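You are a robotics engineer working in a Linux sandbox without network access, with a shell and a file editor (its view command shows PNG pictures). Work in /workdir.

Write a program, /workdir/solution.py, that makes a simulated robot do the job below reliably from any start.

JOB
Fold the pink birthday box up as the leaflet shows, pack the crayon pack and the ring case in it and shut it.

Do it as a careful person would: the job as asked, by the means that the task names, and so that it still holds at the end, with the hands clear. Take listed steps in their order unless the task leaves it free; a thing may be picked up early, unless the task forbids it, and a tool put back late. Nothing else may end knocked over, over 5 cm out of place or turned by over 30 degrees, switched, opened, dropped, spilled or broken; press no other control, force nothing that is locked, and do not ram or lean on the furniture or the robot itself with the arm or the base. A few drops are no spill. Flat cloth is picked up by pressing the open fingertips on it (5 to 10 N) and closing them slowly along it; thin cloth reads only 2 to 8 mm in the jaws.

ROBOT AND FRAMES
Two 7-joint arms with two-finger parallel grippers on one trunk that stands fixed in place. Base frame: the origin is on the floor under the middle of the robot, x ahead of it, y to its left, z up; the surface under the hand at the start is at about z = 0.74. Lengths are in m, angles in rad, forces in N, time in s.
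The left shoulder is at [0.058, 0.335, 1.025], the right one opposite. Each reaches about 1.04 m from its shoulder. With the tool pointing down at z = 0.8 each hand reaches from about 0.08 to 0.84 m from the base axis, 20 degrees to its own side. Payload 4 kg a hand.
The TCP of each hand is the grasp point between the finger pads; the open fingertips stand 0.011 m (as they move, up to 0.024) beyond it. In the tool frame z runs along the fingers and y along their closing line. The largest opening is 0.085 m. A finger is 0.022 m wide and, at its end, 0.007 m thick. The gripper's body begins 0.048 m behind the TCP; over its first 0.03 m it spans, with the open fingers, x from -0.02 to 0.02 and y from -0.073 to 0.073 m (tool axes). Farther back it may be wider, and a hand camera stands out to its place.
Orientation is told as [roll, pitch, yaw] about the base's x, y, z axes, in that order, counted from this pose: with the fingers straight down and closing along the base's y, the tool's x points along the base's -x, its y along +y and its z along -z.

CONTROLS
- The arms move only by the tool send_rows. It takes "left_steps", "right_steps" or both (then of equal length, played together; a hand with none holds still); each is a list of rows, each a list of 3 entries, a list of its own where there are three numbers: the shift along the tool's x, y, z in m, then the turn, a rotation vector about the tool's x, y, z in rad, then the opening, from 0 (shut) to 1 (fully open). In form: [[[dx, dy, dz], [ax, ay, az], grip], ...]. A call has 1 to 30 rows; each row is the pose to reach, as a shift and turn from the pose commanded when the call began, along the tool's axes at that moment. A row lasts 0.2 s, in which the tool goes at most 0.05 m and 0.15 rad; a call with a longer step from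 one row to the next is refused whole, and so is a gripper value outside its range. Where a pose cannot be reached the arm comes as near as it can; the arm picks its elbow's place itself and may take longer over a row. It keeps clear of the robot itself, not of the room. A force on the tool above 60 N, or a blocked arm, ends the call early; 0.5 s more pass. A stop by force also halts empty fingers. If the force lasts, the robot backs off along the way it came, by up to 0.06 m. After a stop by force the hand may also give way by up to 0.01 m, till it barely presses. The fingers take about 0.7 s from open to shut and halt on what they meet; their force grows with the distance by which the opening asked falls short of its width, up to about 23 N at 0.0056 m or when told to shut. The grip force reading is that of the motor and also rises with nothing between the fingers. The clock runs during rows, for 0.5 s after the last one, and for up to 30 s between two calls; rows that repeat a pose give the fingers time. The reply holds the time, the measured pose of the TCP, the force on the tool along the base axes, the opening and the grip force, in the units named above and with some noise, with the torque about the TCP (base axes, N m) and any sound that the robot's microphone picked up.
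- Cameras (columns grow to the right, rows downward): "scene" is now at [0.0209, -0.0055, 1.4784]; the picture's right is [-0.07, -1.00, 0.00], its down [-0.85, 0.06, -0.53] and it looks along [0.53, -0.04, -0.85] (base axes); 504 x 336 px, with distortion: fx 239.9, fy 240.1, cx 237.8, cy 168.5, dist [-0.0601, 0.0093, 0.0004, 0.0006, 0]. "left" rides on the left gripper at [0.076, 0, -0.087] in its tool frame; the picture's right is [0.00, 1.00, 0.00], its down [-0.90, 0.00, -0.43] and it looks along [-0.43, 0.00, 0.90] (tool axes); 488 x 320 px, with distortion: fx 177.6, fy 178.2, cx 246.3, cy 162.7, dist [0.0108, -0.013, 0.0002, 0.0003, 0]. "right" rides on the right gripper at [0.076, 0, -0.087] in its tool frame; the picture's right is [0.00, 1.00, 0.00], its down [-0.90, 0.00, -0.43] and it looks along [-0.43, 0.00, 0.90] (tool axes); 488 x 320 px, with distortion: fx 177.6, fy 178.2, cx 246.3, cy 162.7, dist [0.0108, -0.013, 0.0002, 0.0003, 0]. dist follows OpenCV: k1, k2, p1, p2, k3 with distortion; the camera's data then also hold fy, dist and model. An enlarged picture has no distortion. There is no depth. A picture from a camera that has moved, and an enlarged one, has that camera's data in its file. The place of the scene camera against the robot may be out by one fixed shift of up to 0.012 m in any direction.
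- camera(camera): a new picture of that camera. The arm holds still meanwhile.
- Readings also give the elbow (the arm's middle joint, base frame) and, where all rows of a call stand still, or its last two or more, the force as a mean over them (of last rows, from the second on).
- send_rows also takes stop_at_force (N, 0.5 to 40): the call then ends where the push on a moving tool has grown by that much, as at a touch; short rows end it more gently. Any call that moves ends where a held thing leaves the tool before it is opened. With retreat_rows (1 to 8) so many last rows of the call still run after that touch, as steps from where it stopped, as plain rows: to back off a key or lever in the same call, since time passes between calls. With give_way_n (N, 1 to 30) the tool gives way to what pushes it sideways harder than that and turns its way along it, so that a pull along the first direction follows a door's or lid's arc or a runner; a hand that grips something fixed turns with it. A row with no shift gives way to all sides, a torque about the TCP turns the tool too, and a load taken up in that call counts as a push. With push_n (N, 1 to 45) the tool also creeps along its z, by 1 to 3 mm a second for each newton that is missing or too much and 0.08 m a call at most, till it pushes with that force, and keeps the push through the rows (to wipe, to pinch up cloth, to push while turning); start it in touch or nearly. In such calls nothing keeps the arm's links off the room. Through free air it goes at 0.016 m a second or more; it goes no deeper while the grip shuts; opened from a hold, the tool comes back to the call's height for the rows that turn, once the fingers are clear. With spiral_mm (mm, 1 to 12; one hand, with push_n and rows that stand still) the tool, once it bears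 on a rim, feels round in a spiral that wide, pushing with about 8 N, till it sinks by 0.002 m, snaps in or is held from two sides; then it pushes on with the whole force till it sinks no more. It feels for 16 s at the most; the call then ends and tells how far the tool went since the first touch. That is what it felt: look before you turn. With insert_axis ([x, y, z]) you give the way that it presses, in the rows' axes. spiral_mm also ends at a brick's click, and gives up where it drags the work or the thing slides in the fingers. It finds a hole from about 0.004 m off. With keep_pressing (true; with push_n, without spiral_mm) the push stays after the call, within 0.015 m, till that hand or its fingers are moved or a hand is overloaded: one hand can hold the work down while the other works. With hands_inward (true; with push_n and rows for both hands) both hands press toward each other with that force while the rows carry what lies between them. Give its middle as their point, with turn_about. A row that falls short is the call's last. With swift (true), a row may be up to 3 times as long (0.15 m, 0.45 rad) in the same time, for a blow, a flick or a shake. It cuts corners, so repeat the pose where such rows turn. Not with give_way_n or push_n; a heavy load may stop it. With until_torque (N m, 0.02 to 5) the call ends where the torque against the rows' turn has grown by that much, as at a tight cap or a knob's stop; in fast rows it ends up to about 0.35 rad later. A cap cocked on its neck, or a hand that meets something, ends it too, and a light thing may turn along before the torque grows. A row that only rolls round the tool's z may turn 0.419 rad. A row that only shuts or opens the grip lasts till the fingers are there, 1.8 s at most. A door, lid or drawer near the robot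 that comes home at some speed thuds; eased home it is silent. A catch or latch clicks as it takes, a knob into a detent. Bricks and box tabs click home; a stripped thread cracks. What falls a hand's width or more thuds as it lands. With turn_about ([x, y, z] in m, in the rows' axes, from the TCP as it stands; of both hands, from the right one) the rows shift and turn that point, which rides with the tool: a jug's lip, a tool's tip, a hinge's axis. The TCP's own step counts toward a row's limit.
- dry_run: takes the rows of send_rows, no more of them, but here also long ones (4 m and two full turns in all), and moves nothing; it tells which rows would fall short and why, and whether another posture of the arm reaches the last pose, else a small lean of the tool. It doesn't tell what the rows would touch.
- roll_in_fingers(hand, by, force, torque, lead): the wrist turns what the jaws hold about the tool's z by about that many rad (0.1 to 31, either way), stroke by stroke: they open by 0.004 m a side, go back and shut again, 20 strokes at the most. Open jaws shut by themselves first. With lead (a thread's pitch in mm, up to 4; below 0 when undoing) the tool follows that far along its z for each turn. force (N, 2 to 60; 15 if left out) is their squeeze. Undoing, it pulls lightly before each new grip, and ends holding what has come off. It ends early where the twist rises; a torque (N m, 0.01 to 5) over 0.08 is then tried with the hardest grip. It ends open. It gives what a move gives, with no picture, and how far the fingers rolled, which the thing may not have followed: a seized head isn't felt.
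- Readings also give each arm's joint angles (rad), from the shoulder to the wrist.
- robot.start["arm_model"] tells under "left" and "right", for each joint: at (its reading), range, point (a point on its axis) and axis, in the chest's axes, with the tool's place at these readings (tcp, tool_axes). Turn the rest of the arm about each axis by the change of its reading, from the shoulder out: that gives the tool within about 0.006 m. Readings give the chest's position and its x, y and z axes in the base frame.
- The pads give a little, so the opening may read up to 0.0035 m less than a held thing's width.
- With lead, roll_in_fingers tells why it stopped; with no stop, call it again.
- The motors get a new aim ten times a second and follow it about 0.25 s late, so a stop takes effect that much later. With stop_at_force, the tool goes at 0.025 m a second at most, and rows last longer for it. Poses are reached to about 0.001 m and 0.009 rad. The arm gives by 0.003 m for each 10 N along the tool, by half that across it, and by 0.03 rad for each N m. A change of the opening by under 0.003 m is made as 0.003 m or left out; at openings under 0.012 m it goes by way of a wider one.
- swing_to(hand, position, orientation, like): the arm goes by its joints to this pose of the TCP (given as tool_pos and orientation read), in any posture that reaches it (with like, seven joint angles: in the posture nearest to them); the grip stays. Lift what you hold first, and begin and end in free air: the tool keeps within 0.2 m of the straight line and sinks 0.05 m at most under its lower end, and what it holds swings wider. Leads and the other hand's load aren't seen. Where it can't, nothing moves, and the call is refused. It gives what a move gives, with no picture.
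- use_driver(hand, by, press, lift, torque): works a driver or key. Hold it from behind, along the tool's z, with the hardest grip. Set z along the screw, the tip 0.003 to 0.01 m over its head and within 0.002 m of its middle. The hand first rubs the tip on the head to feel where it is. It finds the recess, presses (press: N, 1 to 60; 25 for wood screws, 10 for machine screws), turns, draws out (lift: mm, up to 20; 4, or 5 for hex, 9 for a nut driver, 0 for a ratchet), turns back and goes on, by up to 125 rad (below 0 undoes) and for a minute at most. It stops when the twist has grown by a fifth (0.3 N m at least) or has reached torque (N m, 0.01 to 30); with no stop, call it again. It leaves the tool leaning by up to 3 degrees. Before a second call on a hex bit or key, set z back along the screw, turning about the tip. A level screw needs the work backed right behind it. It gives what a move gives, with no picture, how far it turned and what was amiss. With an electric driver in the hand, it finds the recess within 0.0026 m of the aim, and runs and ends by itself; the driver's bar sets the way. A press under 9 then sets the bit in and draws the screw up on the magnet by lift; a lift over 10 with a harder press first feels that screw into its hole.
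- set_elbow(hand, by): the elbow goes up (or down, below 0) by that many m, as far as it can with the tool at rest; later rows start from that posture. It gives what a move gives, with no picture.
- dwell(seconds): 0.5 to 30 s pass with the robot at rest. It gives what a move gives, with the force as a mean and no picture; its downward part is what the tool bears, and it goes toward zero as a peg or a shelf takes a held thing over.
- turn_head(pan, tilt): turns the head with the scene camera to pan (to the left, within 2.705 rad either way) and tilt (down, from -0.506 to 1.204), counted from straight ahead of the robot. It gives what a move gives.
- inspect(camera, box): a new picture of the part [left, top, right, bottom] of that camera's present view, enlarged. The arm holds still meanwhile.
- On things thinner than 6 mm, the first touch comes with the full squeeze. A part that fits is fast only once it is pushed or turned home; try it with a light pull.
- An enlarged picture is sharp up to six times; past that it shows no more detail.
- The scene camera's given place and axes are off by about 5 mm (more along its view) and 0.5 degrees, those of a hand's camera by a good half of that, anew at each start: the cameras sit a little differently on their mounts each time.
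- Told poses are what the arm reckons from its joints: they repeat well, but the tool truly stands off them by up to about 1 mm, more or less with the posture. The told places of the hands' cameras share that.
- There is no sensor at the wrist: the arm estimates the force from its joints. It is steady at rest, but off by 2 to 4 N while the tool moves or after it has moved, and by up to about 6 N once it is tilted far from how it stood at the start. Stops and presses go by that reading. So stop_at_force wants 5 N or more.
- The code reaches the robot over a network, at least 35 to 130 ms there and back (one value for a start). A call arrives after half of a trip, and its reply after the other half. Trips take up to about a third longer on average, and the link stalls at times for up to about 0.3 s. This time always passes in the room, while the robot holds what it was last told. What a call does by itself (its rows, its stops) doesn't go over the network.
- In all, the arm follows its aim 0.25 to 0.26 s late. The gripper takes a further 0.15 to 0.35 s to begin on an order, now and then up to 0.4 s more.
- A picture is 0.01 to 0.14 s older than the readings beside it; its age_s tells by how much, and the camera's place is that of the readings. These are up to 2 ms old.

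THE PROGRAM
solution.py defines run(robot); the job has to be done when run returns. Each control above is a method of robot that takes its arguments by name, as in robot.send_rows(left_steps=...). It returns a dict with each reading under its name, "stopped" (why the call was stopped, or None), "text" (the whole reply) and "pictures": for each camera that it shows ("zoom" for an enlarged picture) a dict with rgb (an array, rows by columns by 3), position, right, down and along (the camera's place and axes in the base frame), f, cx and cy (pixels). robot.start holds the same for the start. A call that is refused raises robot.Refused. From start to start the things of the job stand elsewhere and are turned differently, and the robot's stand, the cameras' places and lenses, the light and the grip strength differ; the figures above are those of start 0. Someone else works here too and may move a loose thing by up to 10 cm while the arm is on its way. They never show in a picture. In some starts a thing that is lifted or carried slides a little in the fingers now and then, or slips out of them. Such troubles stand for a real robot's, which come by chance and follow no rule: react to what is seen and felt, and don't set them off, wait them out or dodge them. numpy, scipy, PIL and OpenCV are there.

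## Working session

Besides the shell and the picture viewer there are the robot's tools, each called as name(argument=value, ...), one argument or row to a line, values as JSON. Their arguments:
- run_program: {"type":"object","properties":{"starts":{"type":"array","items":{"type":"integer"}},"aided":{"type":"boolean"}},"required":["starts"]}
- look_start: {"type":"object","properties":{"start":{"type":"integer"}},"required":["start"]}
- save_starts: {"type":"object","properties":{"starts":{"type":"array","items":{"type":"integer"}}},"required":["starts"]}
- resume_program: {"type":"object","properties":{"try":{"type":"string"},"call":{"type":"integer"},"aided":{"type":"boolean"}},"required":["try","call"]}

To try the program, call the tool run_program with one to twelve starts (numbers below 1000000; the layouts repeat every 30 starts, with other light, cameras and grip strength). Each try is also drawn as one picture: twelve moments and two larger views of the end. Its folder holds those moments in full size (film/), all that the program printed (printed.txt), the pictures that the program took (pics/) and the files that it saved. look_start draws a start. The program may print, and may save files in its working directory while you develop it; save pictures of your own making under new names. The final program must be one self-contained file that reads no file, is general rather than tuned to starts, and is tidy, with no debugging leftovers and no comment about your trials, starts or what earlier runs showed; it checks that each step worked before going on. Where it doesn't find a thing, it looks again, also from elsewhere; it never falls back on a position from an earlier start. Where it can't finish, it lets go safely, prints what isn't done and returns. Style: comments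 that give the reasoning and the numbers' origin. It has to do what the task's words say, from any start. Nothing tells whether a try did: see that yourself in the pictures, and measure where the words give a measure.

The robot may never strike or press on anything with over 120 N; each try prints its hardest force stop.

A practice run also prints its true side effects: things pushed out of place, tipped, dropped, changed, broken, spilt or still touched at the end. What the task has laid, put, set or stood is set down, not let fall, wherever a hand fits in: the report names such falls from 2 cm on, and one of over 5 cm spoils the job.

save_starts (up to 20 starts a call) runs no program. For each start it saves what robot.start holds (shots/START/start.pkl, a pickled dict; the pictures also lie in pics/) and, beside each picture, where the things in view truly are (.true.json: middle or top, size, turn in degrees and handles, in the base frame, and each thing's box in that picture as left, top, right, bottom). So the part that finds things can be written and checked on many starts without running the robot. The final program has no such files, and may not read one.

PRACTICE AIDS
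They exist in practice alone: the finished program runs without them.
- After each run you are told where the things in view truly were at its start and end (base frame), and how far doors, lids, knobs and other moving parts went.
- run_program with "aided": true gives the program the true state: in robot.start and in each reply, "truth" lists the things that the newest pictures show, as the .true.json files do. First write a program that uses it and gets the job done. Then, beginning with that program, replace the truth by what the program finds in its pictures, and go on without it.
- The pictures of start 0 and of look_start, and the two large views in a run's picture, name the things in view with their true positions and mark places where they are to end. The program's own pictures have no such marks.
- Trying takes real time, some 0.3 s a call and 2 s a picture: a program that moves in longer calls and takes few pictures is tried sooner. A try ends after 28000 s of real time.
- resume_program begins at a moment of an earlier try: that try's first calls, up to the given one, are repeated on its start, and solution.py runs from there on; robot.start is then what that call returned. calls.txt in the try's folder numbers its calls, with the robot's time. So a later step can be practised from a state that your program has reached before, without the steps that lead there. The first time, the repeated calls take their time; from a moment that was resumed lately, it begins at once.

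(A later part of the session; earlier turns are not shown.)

run_program(
  starts=[2,14,10,3],
  aided=true,
)

```text
start 2: the program ran to its end; ended at 202 s after 118 calls; force stops 0; side effects: none; picture: runs/047_start2/film.png
truly, at the start (base frame, m): pink birthday box middle [0.524, -0.005, 0.741], turned -149.0 degrees; crayon pack middle [0.375, -0.144, 0.748], turned -175.0 degrees; pink birthday box inside top [0.525, -0.006, 0.743], turned -149.0 degrees; ring case middle [0.745, 0.146, 0.753], turned -127.0 degrees; pink birthday box left front ear middle [0.569, 0.13, 0.741], turned to -0.0 degrees (shut 90.0, open 0.0); pink birthday box inner wall middle [0.448, 0.124, 0.741], turned to -0.0 degrees (shut 90.0, open 0.0); pink birthday box wall top middle [0.462, 0.099, 0.741], turned to -0.0 degrees (shut 90.0, open 0.0); pink birthday box front wall middle [0.477, 0.075, 0.741], turned to -0.0 degrees (shut 90.0, open 0.0); pink birthday box right lid wing middle [0.535, -0.21, 0.741], turned to 0.0 degrees (shut 90.0, open 0.0); pink birthday box right back ear middle [0.479, -0.138, 0.741], turned to 0.0 degrees (shut 90.0, open 0.0); pink birthday box left side middle [0.616, 0.05, 0.741], turned to -0.0 degrees (shut 90.0, open 0.0); pink birthday box lid middle [0.616, -0.159, 0.741], turned to -0.0 degrees (shut 90.0, open 0.0); pink birthday box back wall middle [0.572, -0.084, 0.741], turned to -0.0 degrees (shut 90.0, open 0.0); pink birthday box lid flap middle [0.658, -0.229, 0.741], turned to 0.0 degrees (shut 90.0, open 0.0); pink birthday box right side middle [0.432, -0.06, 0.741], turned to -0.0 degrees (shut 90.0, open 0.0); pink birthday box right front ear middle [0.385, 0.02, 0.741], turned to -0.0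 degrees (shut 90.0, open 0.0)
truly, at the end (base frame, m): pink birthday box middle [0.421, -0.013, 0.741], turned -118.0 degrees; crayon pack middle [0.556, -0.328, 0.748], turned -174.0 degrees; pink birthday box inside top [0.423, -0.014, 0.743], turned -118.0 degrees; ring case middle [0.745, 0.146, 0.753], turned -127.0 degrees; pink birthday box right back ear middle [0.458, -0.138, 0.766], turned to -15.9 degrees (shut 90.0, open 0.0); pink birthday box right lid wing middle [0.537, -0.184, 0.741], turned to -0.0 degrees (shut 90.0, open 0.0); pink birthday box left front ear middle [0.39, 0.124, 0.742], turned to 0.2 degrees (shut 90.0, open 0.0); pink birthday box right side middle [0.381, -0.088, 0.767], turned to 83.0 degrees (shut 90.0, open 0.0); pink birthday box left side middle [0.472, 0.081, 0.742], turned to 0.2 degrees (shut 90.0, open 0.0); pink birthday box right front ear middle [0.297, -0.052, 0.766], turned to -16.0 degrees (shut 90.0, open 0.0); pink birthday box lid middle [0.579, -0.098, 0.741], turned to -0.0 degrees (shut 90.0, open 0.0); pink birthday box back wall middle [0.503, -0.057, 0.741], turned to 0.0 degrees (shut 90.0, open 0.0); pink birthday box inner wall middle [0.289, 0.057, 0.742], turned to -0.0 degrees (shut 90.0, open 0.0); pink birthday box wall top middle [0.314, 0.044, 0.742], turned to 0.0 degrees (shut 90.0, open 0.0); pink birthday box lid flap middle [0.652, -0.136, 0.741], turned to -0.0 degrees (shut 90.0, open 0.0); pink birthday box front wall middle [0.34, 0.03, 0.742], turned to 0.1 degrees (shut 90.0, open 0.0)
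truly, parts that move: pink birthday box left front ear turns from 90 (shut) to 0 (open) degrees: -0 at the start, -0 to 0.2 on the way, 0.2 at the end; pink birthday box inner wall turns from 90 (shut) to 0 (open) degrees: -0 at the start, -0 to -0 on the way, -0 at the end; pink birthday box wall top turns from 90 (shut) to 0 (open) degrees: -0 at the start, -0 to -0 on the way, 0 at the end; pink birthday box front wall turns from 90 (shut) to 0 (open) degrees: -0 at the start, -0 to 0.2 on the way, 0.1 at the end; pink birthday box right lid wing turns from 90 (shut) to 0 (open) degrees: 0 at the start, 0 to 0 on the way, -0 at the end; pink birthday box right back ear turns from 90 (shut) to 0 (open) degrees: 0 at the start, -39.2 to 0.1 on the way, -15.9 at the end; pink birthday box left side turns from 90 (shut) to 0 (open) degrees: -0 at the start, -0 to 0.2 on the way, 0.2 at the end; pink birthday box lid turns from 90 (shut) to 0 (open) degrees: -0 at the start, -0.1 to 0.2 on the way, -0 at the end
cal [ 0.4 -0.2 -0.2]
0 things k0.80 | 24 right side rbe=-16 rs=83 rfe=-16 k0.56 |   ! 89 {'right hand out of reach, approached as far as the arm can': 'row 15 (row 15: joint 6, 7 at its end (1 is at the shoulder); short
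Trying again: a pose was out of reach.
  ! 96 {'right hand out of reach, approached as far as the arm can': 'row 9 (row 9: joint 6, 7 at its end (1 is at the shoulder); short b
Trying again: a pose was out of reach.
  ! 104 {'right hand out of reach, approached as far as the arm can': 'row 9 (row 9: joint 6, 7 at its end (1 is at the shoulder); short b
Trying again: a pose was out of reach.
  ! 113 {'right hand out of reach, approached as far as the arm can': 'row 9 (row 9: joint 6, 7 at its end (1 is at the shoulder); short b
Trying again: a pose was out of reach.
FAILED 72 raising the left side GiveUp('a pose was out of reach')
t=201 118

start 14: the program ran to its end; ended at 480 s after 249 calls; force stops 0; side effects: none; picture: runs/047_start14/film.png
truly, at the start (base frame, m): pink birthday box middle [0.54, -0.032, 0.742], turned -97.0 degrees; crayon pack middle [0.529, -0.276, 0.748], turned 137.0 degrees; pink birthday box inside top [0.542, -0.032, 0.743], turned -97.0 degrees; ring case middle [0.647, 0.158, 0.753], turned 134.0 degrees; pink birthday box right side middle [0.528, -0.139, 0.742], turned to -0.0 degrees (shut 90.0, open 0.0); pink birthday box right front ear middle [0.436, -0.128, 0.742], turned to -0.0 degrees (shut 90.0, open 0.0); pink birthday box right back ear middle [0.619, -0.149, 0.742], turned to -0.0 degrees (shut 90.0, open 0.0); pink birthday box left front ear middle [0.46, 0.085, 0.742], turned to -0.0 degrees (shut 90.0, open 0.0); pink birthday box right lid wing middle [0.71, -0.148, 0.742], turned to -0.0 degrees (shut 90.0, open 0.0); pink birthday box left side middle [0.552, 0.074, 0.742], turned to -0.0 degrees (shut 90.0, open 0.0); pink birthday box front wall middle [0.448, -0.021, 0.742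], turned to -0.1 degrees (shut 90.0, open 0.0); pink birthday box back wall middle [0.632, -0.043, 0.742], turned to -0.0 degrees (shut 90.0, open 0.0); pink birthday box wall top middle [0.42, -0.018, 0.742], turned to -0.0 degrees (shut 90.0, open 0.0); pink birthday box inner wall middle [0.391, -0.015, 0.742], turned to 0.0 degrees (shut 90.0, open 0.0); pink birthday box lid middle [0.718, -0.053, 0.742], turned to 0.1 degrees (shut 90.0, open 0.0); pink birthday box left back ear middle [0.644, 0.064, 0.742], turned to -0.0 degrees (shut 90.0, open 0.0)
truly, at the end (base frame, m): pink birthday box middle [0.423, 0.013, 0.742], turned -116.0 degrees; crayon pack middle [0.529, -0.276, 0.748], turned 137.0 degrees; pink birthday box inside top [0.424, 0.013, 0.743], turned -116.0 degrees; ring case middle [0.647, 0.158, 0.753], turned 134.0 degrees; pink birthday box right lid wing middle [0.544, -0.153, 0.742], turned to 0.0 degrees (shut 90.0, open 0.0); pink birthday box left front ear middle [0.388, 0.092, 0.77], turned to 85.6 degrees (shut 90.0, open 0.0); pink birthday box left side middle [0.46, 0.089, 0.767], turned to 84.0 degrees (shut 90.0, open 0.0); pink birthday box right side middle [0.386, -0.062, 0.767], turned to 84.3 degrees (shut 90.0, open 0.0); pink birthday box right back ear middle [0.457, -0.065, 0.77], turned to 85.5 degrees (shut 90.0, open 0.0); pink birthday box inner wall middle [0.292, 0.078, 0.756], turned to 12.3 degrees (shut 90.0, open 0.0); pink birthday box wall top middle [0.314, 0.067, 0.743], turned to 17.3 degrees (shut 90.0, open 0.0); pink birthday box front wall middle [0.34, 0.054, 0.742], turned to -0.1 degrees (shut 90.0, open 0.0); pink birthday box left back ear middle [0.506, 0.035, 0.77], turned to 84.9 degrees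 (shut 90.0, open 0.0); screen frame middle [0.75, 0.445, 0.748], turned -10.0 degrees; pink birthday box right front ear middle [0.34, -0.007, 0.77], turned to 85.9 degrees (shut 90.0, open 0.0); pink birthday box lid middle [0.584, -0.065, 0.742], turned to 0.0 degrees (shut 90.0, open 0.0)
truly, parts that move: pink birthday box right side turns from 90 (shut) to 0 (open) degrees: -0 at the start, -0 to 150.2 on the way, 84.3 at the end; pink birthday box right front ear turns from 90 (shut) to 0 (open) degrees: -0 at the start, -41.6 to 147.9 on the way, 85.9 at the end; pink birthday box right back ear turns from 90 (shut) to 0 (open) degrees: -0 at the start, -41.5 to 147.4 on the way, 85.5 at the end; pink birthday box left front ear turns from 90 (shut) to 0 (open) degrees: -0 at the start, -36.1 to 147.7 on the way, 85.6 at the end; pink birthday box right lid wing turns from 90 (shut) to 0 (open) degrees: -0 at the start, -0 to -0 on the way, 0 at the end; pink birthday box left side turns from 90 (shut) to 0 (open) degrees: -0 at the start, -0 to 148.9 on the way, 84 at the end; pink birthday box front wall turns from 90 (shut) to 0 (open) degrees: -0.1 at the start, -0.4 to 0.2 on the way, -0.1 at the end; pink birthday box back wall turns from 90 (shut) to 0 (open) degrees: -0 at the start, -0.1 to 0.1 on the way, 0 at the end
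cal [ 0.3 -0.5  0.4]
0 things k0.80 |   ? fit 61 share 0.74 rfe=-1 rbe=-10 rs=77 err [ 1.9 -0.4 -0.2] {'rs': -6, 'rfe': 17, 'rbe': 8}
24 right side rs=84 rfe=-17 rbe=-17 k0.57 |   ? fit 63 share 0.79 lbe=3 ls=1 lfe=-3 err [ 1.5 -0.4 -0.2] {'rs': -6, 'rfe': 17, 'rbe': 8}
  ? fit 65 share 0.78  err [ 1.6 -0.4 -0.2] {'rs': -6, 'rfe': 17, 'rbe': 8}
  ? fit 78 share 0.85 lbe=-14 ls=83 lfe=-15 err [ 1.9 -0.3 -0.2] {'rs': -6, 'rfe': 17, 'rbe': 8}
61 left side lfe=-14 ls=84 lbe=-14  |   ? fit 80 share 0.86 ls=83 lfe=-15 lbe=-14 err [ 1.7 -0.3 -0.2] {'rs': -6, 'rfe': 17, 'rbe': 8}
  ? fit 82 share 0.84  err [ 1.8 -0.4 -0.2] {'rs': -6, 'rfe': 17, 'rbe': 8}
  ? fit 96 share 0.82 ls=74 lfe=87 lbe=85 err [ 1.4  0.  -0.2] {'rs': -6, 'rfe': 16, 'rbe': 8}
78 left ears in lfe=86 ls=74 lbe=85  |   ? fit 98 share 0.80 rs=77 rfe=-0 rbe=-10 err [ 1.3  0.1 -0.2] {'rs': -6, 'rfe': 17, 'rbe': 8}
  ? fit 100 share 0.80  err [ 1.3  0.1 -0.2] {'rs': -6, 'rfe': 17, 'rbe': 8}
96 right ears in rs=74 rfe=86 rbe=86  | 114 sides upright rs=84 ls=84  | FAILED 126 raising and locking the front wall GiveUp('it did not take')
t=480 249

start 10: the program ran to its end; ended at 496 s after 265 calls; force stops 0; side effects: none; picture: runs/047_start10/film.png
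truly, at the start (base frame, m): pink birthday box middle [0.58, 0.037, 0.742], turned -167.0 degrees; crayon pack middle [0.59, -0.239, 0.751], turned -58.0 degrees; pink birthday box inside top [0.58, 0.035, 0.743], turned -167.0 degrees; ring case middle [0.82, 0.16, 0.753], turned -39.0 degrees; pink birthday box right lid wing middle [0.527, -0.162, 0.742], turned to 0.0 degrees (shut 90.0, open 0.0); pink birthday box inner wall middle [0.546, 0.183, 0.741], turned to 0.0 degrees (shut 90.0, open 0.0); pink birthday box lid flap middle [0.638, -0.218, 0.741], turned to -0.0 degrees (shut 90.0, open 0.0); pink birthday box wall top middle [0.553, 0.155, 0.741], turned to 0.0 degrees (shut 90.0, open 0.0); pink birthday box right back ear middle [0.496, -0.076, 0.741], turned to 0.0 degrees (shut 90.0, open 0.0); pink birthday box lid middle [0.62, -0.138, 0.741], turned to -0.0 degrees (shut 90.0, open 0.0); pink birthday box front wall middle [0.559, 0.127, 0.741], turned to 0.0 degrees (shut 90.0, open 0.0); pink birthday box right front ear middle [0.455, 0.103, 0.741], turned to 0.0 degrees (shut 90.0, open 0.0); pink birthday box back wall middle [0.6, -0.053, 0.742], turned to 0.0 degrees (shut 90.0, open 0.0); pink birthday box left front ear middle [0.663, 0.151, 0.742], turned to -0.0 degrees (shut 90.0, open 0.0); pink birthday box right side middle [0.475, 0.013, 0.741], turned to 0.0 degrees (shut 90.0, open 0.0); pink birthday box left lid wing middle [0.714, -0.119, 0.741], turned to 0.0 degrees (shut 90.0, open 0.0)
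truly, at the end (base frame, m): pink birthday box middle [0.402, 0.015, 0.742], turned -117.0 degrees; crayon pack middle [0.585, -0.328, 0.748], turned -61.0 degrees; pink birthday box inside top [0.403, 0.014, 0.743], turned -117.0 degrees; ring case middle [0.82, 0.16, 0.753], turned -39.0 degrees; pink birthday box right lid wing middle [0.521, -0.153, 0.742], turned to 0.0 degrees (shut 90.0, open 0.0); pink birthday box left front ear middle [0.368, 0.093, 0.77], turned to 85.9 degrees (shut 90.0, open 0.0); pink birthday box left side middle [0.439, 0.09, 0.767], turned to 83.7 degrees (shut 90.0, open 0.0); pink birthday box right back ear middle [0.436, -0.064, 0.769], turned to 84.7 degrees (shut 90.0, open 0.0); pink birthday box right side middle [0.364, -0.06, 0.767], turned to 84.8 degrees (shut 90.0, open 0.0); pink birthday box inner wall middle [0.271, 0.08, 0.757], turned to 10.2 degrees (shut 90.0, open 0.0); pink birthday box wall top middle [0.294, 0.069, 0.743], turned to 20.8 degrees (shut 90.0, open 0.0); pink birthday box front wall middle [0.319, 0.056, 0.742], turned to -0.1 degrees (shut 90.0, open 0.0); pink birthday box left back ear middle [0.486, 0.035, 0.77], turned to 84.7 degrees (shut 90.0, open 0.0); pink birthday box lid middle [0.562, -0.066, 0.742], turned to 0.0 degrees (shut 90.0, open 0.0); pink birthday box back wall middle [0.484, -0.027, 0.742], turned to 0.0 degrees (shut 90.0, open 0.0); pink birthday box lid flap middle [0.635, -0.103, 0.742], turned to -0.0 degrees (shut 90.0, open 0.0)
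truly, parts that move: pink birthday box right lid wing turns from 90 (shut) to 0 (open) degrees: 0 at the start, 0 to 0 on the way, 0 at the end; pink birthday box inner wall turns from 90 (shut) to 0 (open) degrees: 0 at the start, -1.2 to 23 on the way, 10.2 at the end; pink birthday box lid flap turns from 90 (shut) to 0 (open) degrees: -0 at the start, -0 to -0 on the way, -0 at the end; pink birthday box wall top turns from 90 (shut) to 0 (open) degrees: 0 at the start, 0 to 40.9 on the way, 20.8 at the end; pink birthday box right back ear turns from 90 (shut) to 0 (open) degrees: 0 at the start, -48.8 to 146.5 on the way, 84.7 at the end; pink birthday box lid turns from 90 (shut) to 0 (open) degrees: -0 at the start, -0.1 to 0.2 on the way, 0 at the end; pink birthday box front wall turns from 90 (shut) to 0 (open) degrees: 0 at the start, -0.3 to 0.3 on the way, -0.1 at the end; pink birthday box right front ear turns from 90 (shut) to 0 (open) degrees: 0 at the start, -48.9 to 150.2 on the way, 86.2 at the end
cal [ 0.2 -0.2 -0.1]
0 things k0.80 | 24 right side rbe=-21 rfe=-21 rs=84 k0.56 | 72 left side lfe=-14 lbe=-14 ls=83  | 89 left ears in lfe=86 lbe=85 ls=74  | 107 right ears in rbe=85 rfe=86 rs=76  | 125 sides upright rs=85 ls=84  | FAILED 137 raising and locking the front wall GiveUp('it did not take')
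t=495 265

start 3: the program ran to its end; ended at 563 s after 309 calls; force stops 0; side effects: none; picture: runs/047_start3/film.png
truly, at the start (base frame, m): pink birthday box middle [0.486, -0.108, 0.741], turned -126.0 degrees; crayon pack middle [0.583, -0.314, 0.751], turned -54.0 degrees; pink birthday box inside top [0.488, -0.109, 0.743], turned -126.0 degrees; ring case middle [0.697, 0.009, 0.753], turned 78.0 degrees; pink birthday box left front ear middle [0.474, 0.033, 0.741], turned to 0.0 degrees (shut 90.0, open 0.0); pink birthday box right lid wing middle [0.578, -0.292, 0.741], turned to -0.0 degrees (shut 90.0, open 0.0); pink birthday box left side middle [0.549, -0.021, 0.741], turned to -0.0 degrees (shut 90.0, open 0.0); pink birthday box right back ear middle [0.498, -0.248, 0.742], turned to 0.0 degrees (shut 90.0, open 0.0); pink birthday box left back ear middle [0.623, -0.075, 0.741], turned to 0.0 degrees (shut 90.0, open 0.0); pink birthday box front wall middle [0.412, -0.054, 0.741], turned to 0.0 degrees (shut 90.0, open 0.0); pink birthday box wall top middle [0.388, -0.037, 0.741], turned to 0.0 degrees (shut 90.0, open 0.0); pink birthday box lid flap middle [0.699, -0.261, 0.741], turned to 0.0 degrees (shut 90.0, open 0.0); pink birthday box inner wall middle [0.365, -0.02, 0.741], turned to 0.0 degrees (shut 90.0, open 0.0); pink birthday box lid middle [0.632, -0.212, 0.741], turned to 0.0 degrees (shut 90.0, open 0.0); pink birthday box back wall middle [0.561, -0.162, 0.741], turned to -0.0 degrees (shut 90.0, open 0.0); pink birthday box left lid wing middle [0.69, -0.136, 0.741], turned to 0.0 degrees (shut 90.0, open 0.0)
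truly, at the end (base frame, m): pink birthday box middle [0.408, -0.01, 0.742], turned -115.0 degrees; crayon pack middle [0.444, -0.336, 0.748], turned -60.0 degrees; pink birthday box inside top [0.409, -0.011, 0.743], turned -115.0 degrees; ring case middle [0.6, 0.115, 0.753], turned 66.0 degrees; pink birthday box right lid wing middle [0.534, -0.173, 0.742], turned to 0.0 degrees (shut 90.0, open 0.0); pink birthday box right back ear middle [0.445, -0.088, 0.769], turned to 84.2 degrees (shut 90.0, open 0.0); pink birthday box right side middle [0.373, -0.086, 0.767], turned to 85.4 degrees (shut 90.0, open 0.0); pink birthday box left front ear middle [0.372, 0.068, 0.771], turned to 86.7 degrees (shut 90.0, open 0.0); pink birthday box left side middle [0.443, 0.067, 0.767], turned to 82.5 degrees (shut 90.0, open 0.0); screen frame middle [0.7, 0.395, 0.748], turned -10.0 degrees; pink birthday box lid middle [0.571, -0.085, 0.742], turned to -0.0 degrees (shut 90.0, open 0.0); pink birthday box right front ear middle [0.325, -0.032, 0.769], turned to 83.5 degrees (shut 90.0, open 0.0); pink birthday box back wall middle [0.492, -0.049, 0.742], turned to 0.0 degrees (shut 90.0, open 0.0); pink birthday box inner wall middle [0.273, 0.052, 0.75], turned to 0.3 degrees (shut 90.0, open 0.0); pink birthday box wall top middle [0.298, 0.04, 0.742], turned to 14.7 degrees (shut 90.0, open 0.0); pink birthday box front wall middle [0.324, 0.028, 0.742], turned to -0.1 degrees (shut 90.0, open 0.0)
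truly, parts that move: pink birthday box left front ear turns from 90 (shut) to 0 (open) degrees: 0 at the start, -27.9 to 150.4 on the way, 86.7 at the end; pink birthday box right lid wing turns from 90 (shut) to 0 (open) degrees: -0 at the start, -0 to -0 on the way, 0 at the end; pink birthday box left side turns from 90 (shut) to 0 (open) degrees: -0 at the start, -0 to 146.9 on the way, 82.5 at the end; pink birthday box right back ear turns from 90 (shut) to 0 (open) degrees: 0 at the start, -52.3 to 146.2 on the way, 84.2 at the end; pink birthday box left back ear turns from 90 (shut) to 0 (open) degrees: 0 at the start, -27.9 to 147.7 on the way, 84.9 at the end; pink birthday box front wall turns from 90 (shut) to 0 (open) degrees: 0 at the start, -0.3 to 0.2 on the way, -0.1 at the end; pink birthday box wall top turns from 90 (shut) to 0 (open) degrees: 0 at the start, 0 to 34.8 on the way, 14.7 at the end; pink birthday box lid flap turns from 90 (shut) to 0 (open) degrees: 0 at the start, 0 to 0 on the way, 0 at the end
cal [ 0.3  1.2 -0.7]
0 things k0.80 | 24 right side rbe=-23 rs=85 rfe=-23 k0.56 | 72 left side lfe=-12 ls=83 lbe=-12  | 89 left ears in lfe=87 ls=73 lbe=85  | 107 right ears in rbe=85 rs=76 rfe=84  | 125 sides upright ls=84 rs=86  |   ? fit 237 share 0.76  err [ 3.1  1.6 -0.7] 
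  ? fit 297 share 0.75  err [ 3.1  2.  -0.9] {'wt': -10, 'iw': 10}
FAILED 137 raising and locking the front wall GiveUp('it did not take')
t=562 309
```

```bash
cd /workdir; ls; wc -l src/*; cat build.sh; cat src/p1_geom.py
```

```text
__pycache__
build.sh
cs.py
e1.py
e2.py
e3.py
e4.py
e5.py
e6.py
e7.py
e8.py
e9.py
ed.py
exp1.py
front.py
geo.py
kin.py
lib.py
lib2.py
lid.py
mk.sh
mont.py
pics
post.py
rect.py
runs
shots
solution.py
src
start0
t1.py
t2.py
t3.py
t4.py
t5.py
t6.py
t7.py
top.py
top2.py
v
   87 src/dev.py
  163 src/p1_geom.py
  433 src/p2_vision.py
  160 src/p3_arms.py
  135 src/p4_eyes.py
   86 src/p5_plan.py
  530 src/p6_job.py
 1594 total
#!/bin/bash
# build.sh final | build.sh dev LAST [run call]
cd /workdir
first=1; : > solution.py
for f in src/p?_*.py; do [ $first = 1 ] || printf '\n\n' >> solution.py; first=0; cat $f >> solution.py; done
if [ "$1" = dev ]; then
  cat src/dev.py >> solution.py
  echo "LAST = ${2:-99}" >> solution.py
  if [ -n "$3" ]; then echo "RESUME = ('$3', $4)" >> solution.py; else echo "RESUME = None" >> solution.py; fi
fi
python -m py_compile solution.py && wc -l solution.py
"""Fold the pink mailer box as its leaflet shows, pack two things in it and shut it.

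The leaflet's order: both sides up, the four ears in, the front wall up and its
inner wall rolled in till the tabs click, the lid's wings and flap up, and the
lid shut with wings and flap inside. The things go in before the lid is shut.

Lengths are in mm and angles in degrees, except at the robot's interface.
The box frame has its origin on the table under the middle of the box's floor,
X to the box's right, Y toward its lid and z up.
"""
import re

import cv2
import numpy as np
from scipy.optimize import least_squares
from scipy.spatial.transform import Rotation

TABLE = 740.0                       # height of the table top, from the job's description
HANDS = ("left", "right")
SIGN = {"left": -1, "right": 1}     # the side of the box (X) that a hand works on
OTHER = {"left": "right", "right": "left"}


class Trouble(Exception):
    """A step did not go as meant; the caller may look again and repeat it."""


class GiveUp(Exception):
    """A step failed for good."""


def vec(*values):
    return np.array(values, float)


def sin(degrees):
    return np.sin(np.radians(degrees))


def cos(degrees):
    return np.cos(np.radians(degrees))


def heading(degrees):
    return vec(cos(degrees), sin(degrees))


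def rotation(x, y, z):
    """Matrix of a rotation vector given in degrees."""
    return Rotation.from_rotvec([x, y, z], degrees=True).as_matrix()


def planar(degrees):
    return rotation(0, 0, degrees)[:2, :2]


def nearest(angle, to, period=360):
    """The angle that equals `angle` up to `period` and lies nearest `to`."""
    return to + (angle - to + period / 2) % period - period / 2


# ------------------------------------------------------------------ the things

# Length, width and height of the things to pack, and the radius of their corners.
SIZES = {"crayon pack": (92, 55, 17, 0), "ring case": (50, 50, 26, 4)}

# The die-cut, measured in enlarged pictures of the flat blank.
HALF_CARD = 1.5                     # the card is 3 thick and hinges at its middle
SIDE_X, WALL_Y = 81.5, 66.5         # creases round the floor
WALL = 51.2                         # height of the walls between their creases
EAR_Y = 63.2                        # creases of the ears
WALL_TOP, INNER_WALL = 6.8, 48.6    # the two panels that roll over the front ears
LID, FLAP, WING = 122.8, 42.5, 43.0
WING_X = 77.0                       # creases of the wings
LID_Y = WALL_Y + WALL               # crease of the lid in the flat blank
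FLAP_Y = LID_Y + LID
RIM = WALL + 2 * HALF_CARD          # height of the folded front wall


def die_cut():
    """Each panel's parent, the way it points from its crease, and its convex outline.

    An outline begins with the two ends of the crease that joins it to its parent.
    """
    def strip(y0, y1, x0, x1):
        return [(-x0, y0), (x0, y0), (x1, y1), (-x1, y1)]

    top = -WALL_Y - WALL
    inner = top - WALL_TOP
    panels = {
        "floor": (None, (0, 1), strip(-WALL_Y, WALL_Y, SIDE_X, SIDE_X)),
        "front wall": ("floor", (0, -1), strip(-WALL_Y, top, 82.5, 82.5)),
        "wall top": ("front wall", (0, -1), strip(top, inner, 82.5, 82.5)),
        "inner wall": ("wall top", (0, -1), strip(inner, inner - INNER_WALL, 79, 76)),
        "back wall": ("floor", (0, 1), strip(WALL_Y, LID_Y, 82, 82)),
        "lid": ("back wall", (0, 1), strip(LID_Y, FLAP_Y, WING_X, WING_X)),
        "flap": ("lid", (0, 1), strip(FLAP_Y, FLAP_Y + FLAP, 71.5, 60.5)),
    }
    rim = SIDE_X + WALL
    side = [(SIDE_X, -EAR_Y), (SIDE_X, EAR_Y), (rim, EAR_Y), (rim, -EAR_Y)]
    front = [(84.5, -EAR_Y), (130.8, -EAR_Y), (130.8, -104), (121, -122), (84.5, -122)]
    back = [(84.5, EAR_Y), (130.8, EAR_Y), (130.8, 100), (121, 120.3), (84.5, 120.3)]
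    wing = [(WING_X, 122), (WING_X, 234), (120, 217), (120, 169), (105, 140), (95, 130), (87, 125)]
    for hand, s in SIGN.items():
        for name, parent, out, outline in (("side", "floor", (s, 0), side),
                                           ("front ear", f"{hand} side", (0, -1), front),
                                           ("back ear", f"{hand} side", (0, 1), back),
                                           ("wing", "lid", (s, 0), wing)):
            panels[f"{hand} {name}"] = (parent, out, [(s * x, y) for x, y in outline])
    return {name: (parent, vec(*out), np.array(outline, float))
            for name, (parent, out, outline) in panels.items()}


PANELS = die_cut()
CREASES = list(PANELS)[1:]
ROLL = ("wall top", "inner wall")


def panel_frames(state):
    """Axes and origin of each panel's copy of the flat blank's frame, in the base frame.

    `state` holds the box's x, y and yaw and, under each panel's name, its crease's angle.
    """
    frames = {}
    for name, (parent, out, outline) in PANELS.items():
        if parent is None:
            frames[name] = rotation(0, 0, state["yaw"]), vec(state["x"], state["y"], TABLE + HALF_CARD)
            continue
        axes, origin = frames[parent]
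        fold = rotation(out[1] * state[name], -out[0] * state[name], 0)
        hinge = vec(*outline[0], 0)
        frames[name] = axes @ fold, origin + axes @ (hinge - fold @ hinge)
    return (np.array([axes for axes, _ in frames.values()]),
            np.array([origin for _, origin in frames.values()]))


def panel_corners(state):
    return [outline @ axes[:, :2].T + origin
            for (_, _, outline), axes, origin in zip(PANELS.values(), *panel_frames(state))]


def carried_by(names):
    """The named panels and all that hang on them."""
    found = set(names)
    for name, (parent, _, _) in PANELS.items():
        if parent in found:
            found.add(name)
    return found


def lid_point(wall, lid, along, above=HALF_CARD):
    """(Y, z) of the point `along` the lid from its crease and `above` its middle, outward."""
    return (vec(WALL_Y, HALF_CARD) + WALL * heading(wall)
            + along * heading(wall + lid) + above * heading(wall + lid - 90))


def inner_wall_point(wall, roll, along, above=0.0, share=0.2):
    """(Y, z) of a point on the inner wall; the wall top's crease takes `share` of `roll`."""
    point = (vec(WALL_Y, HALF_CARD) + WALL * heading(wall) + WALL_TOP * heading(wall + roll * share)
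             + along * heading(wall + roll) + above * heading(wall + roll - 90))
    return point * (-1, 1)
```

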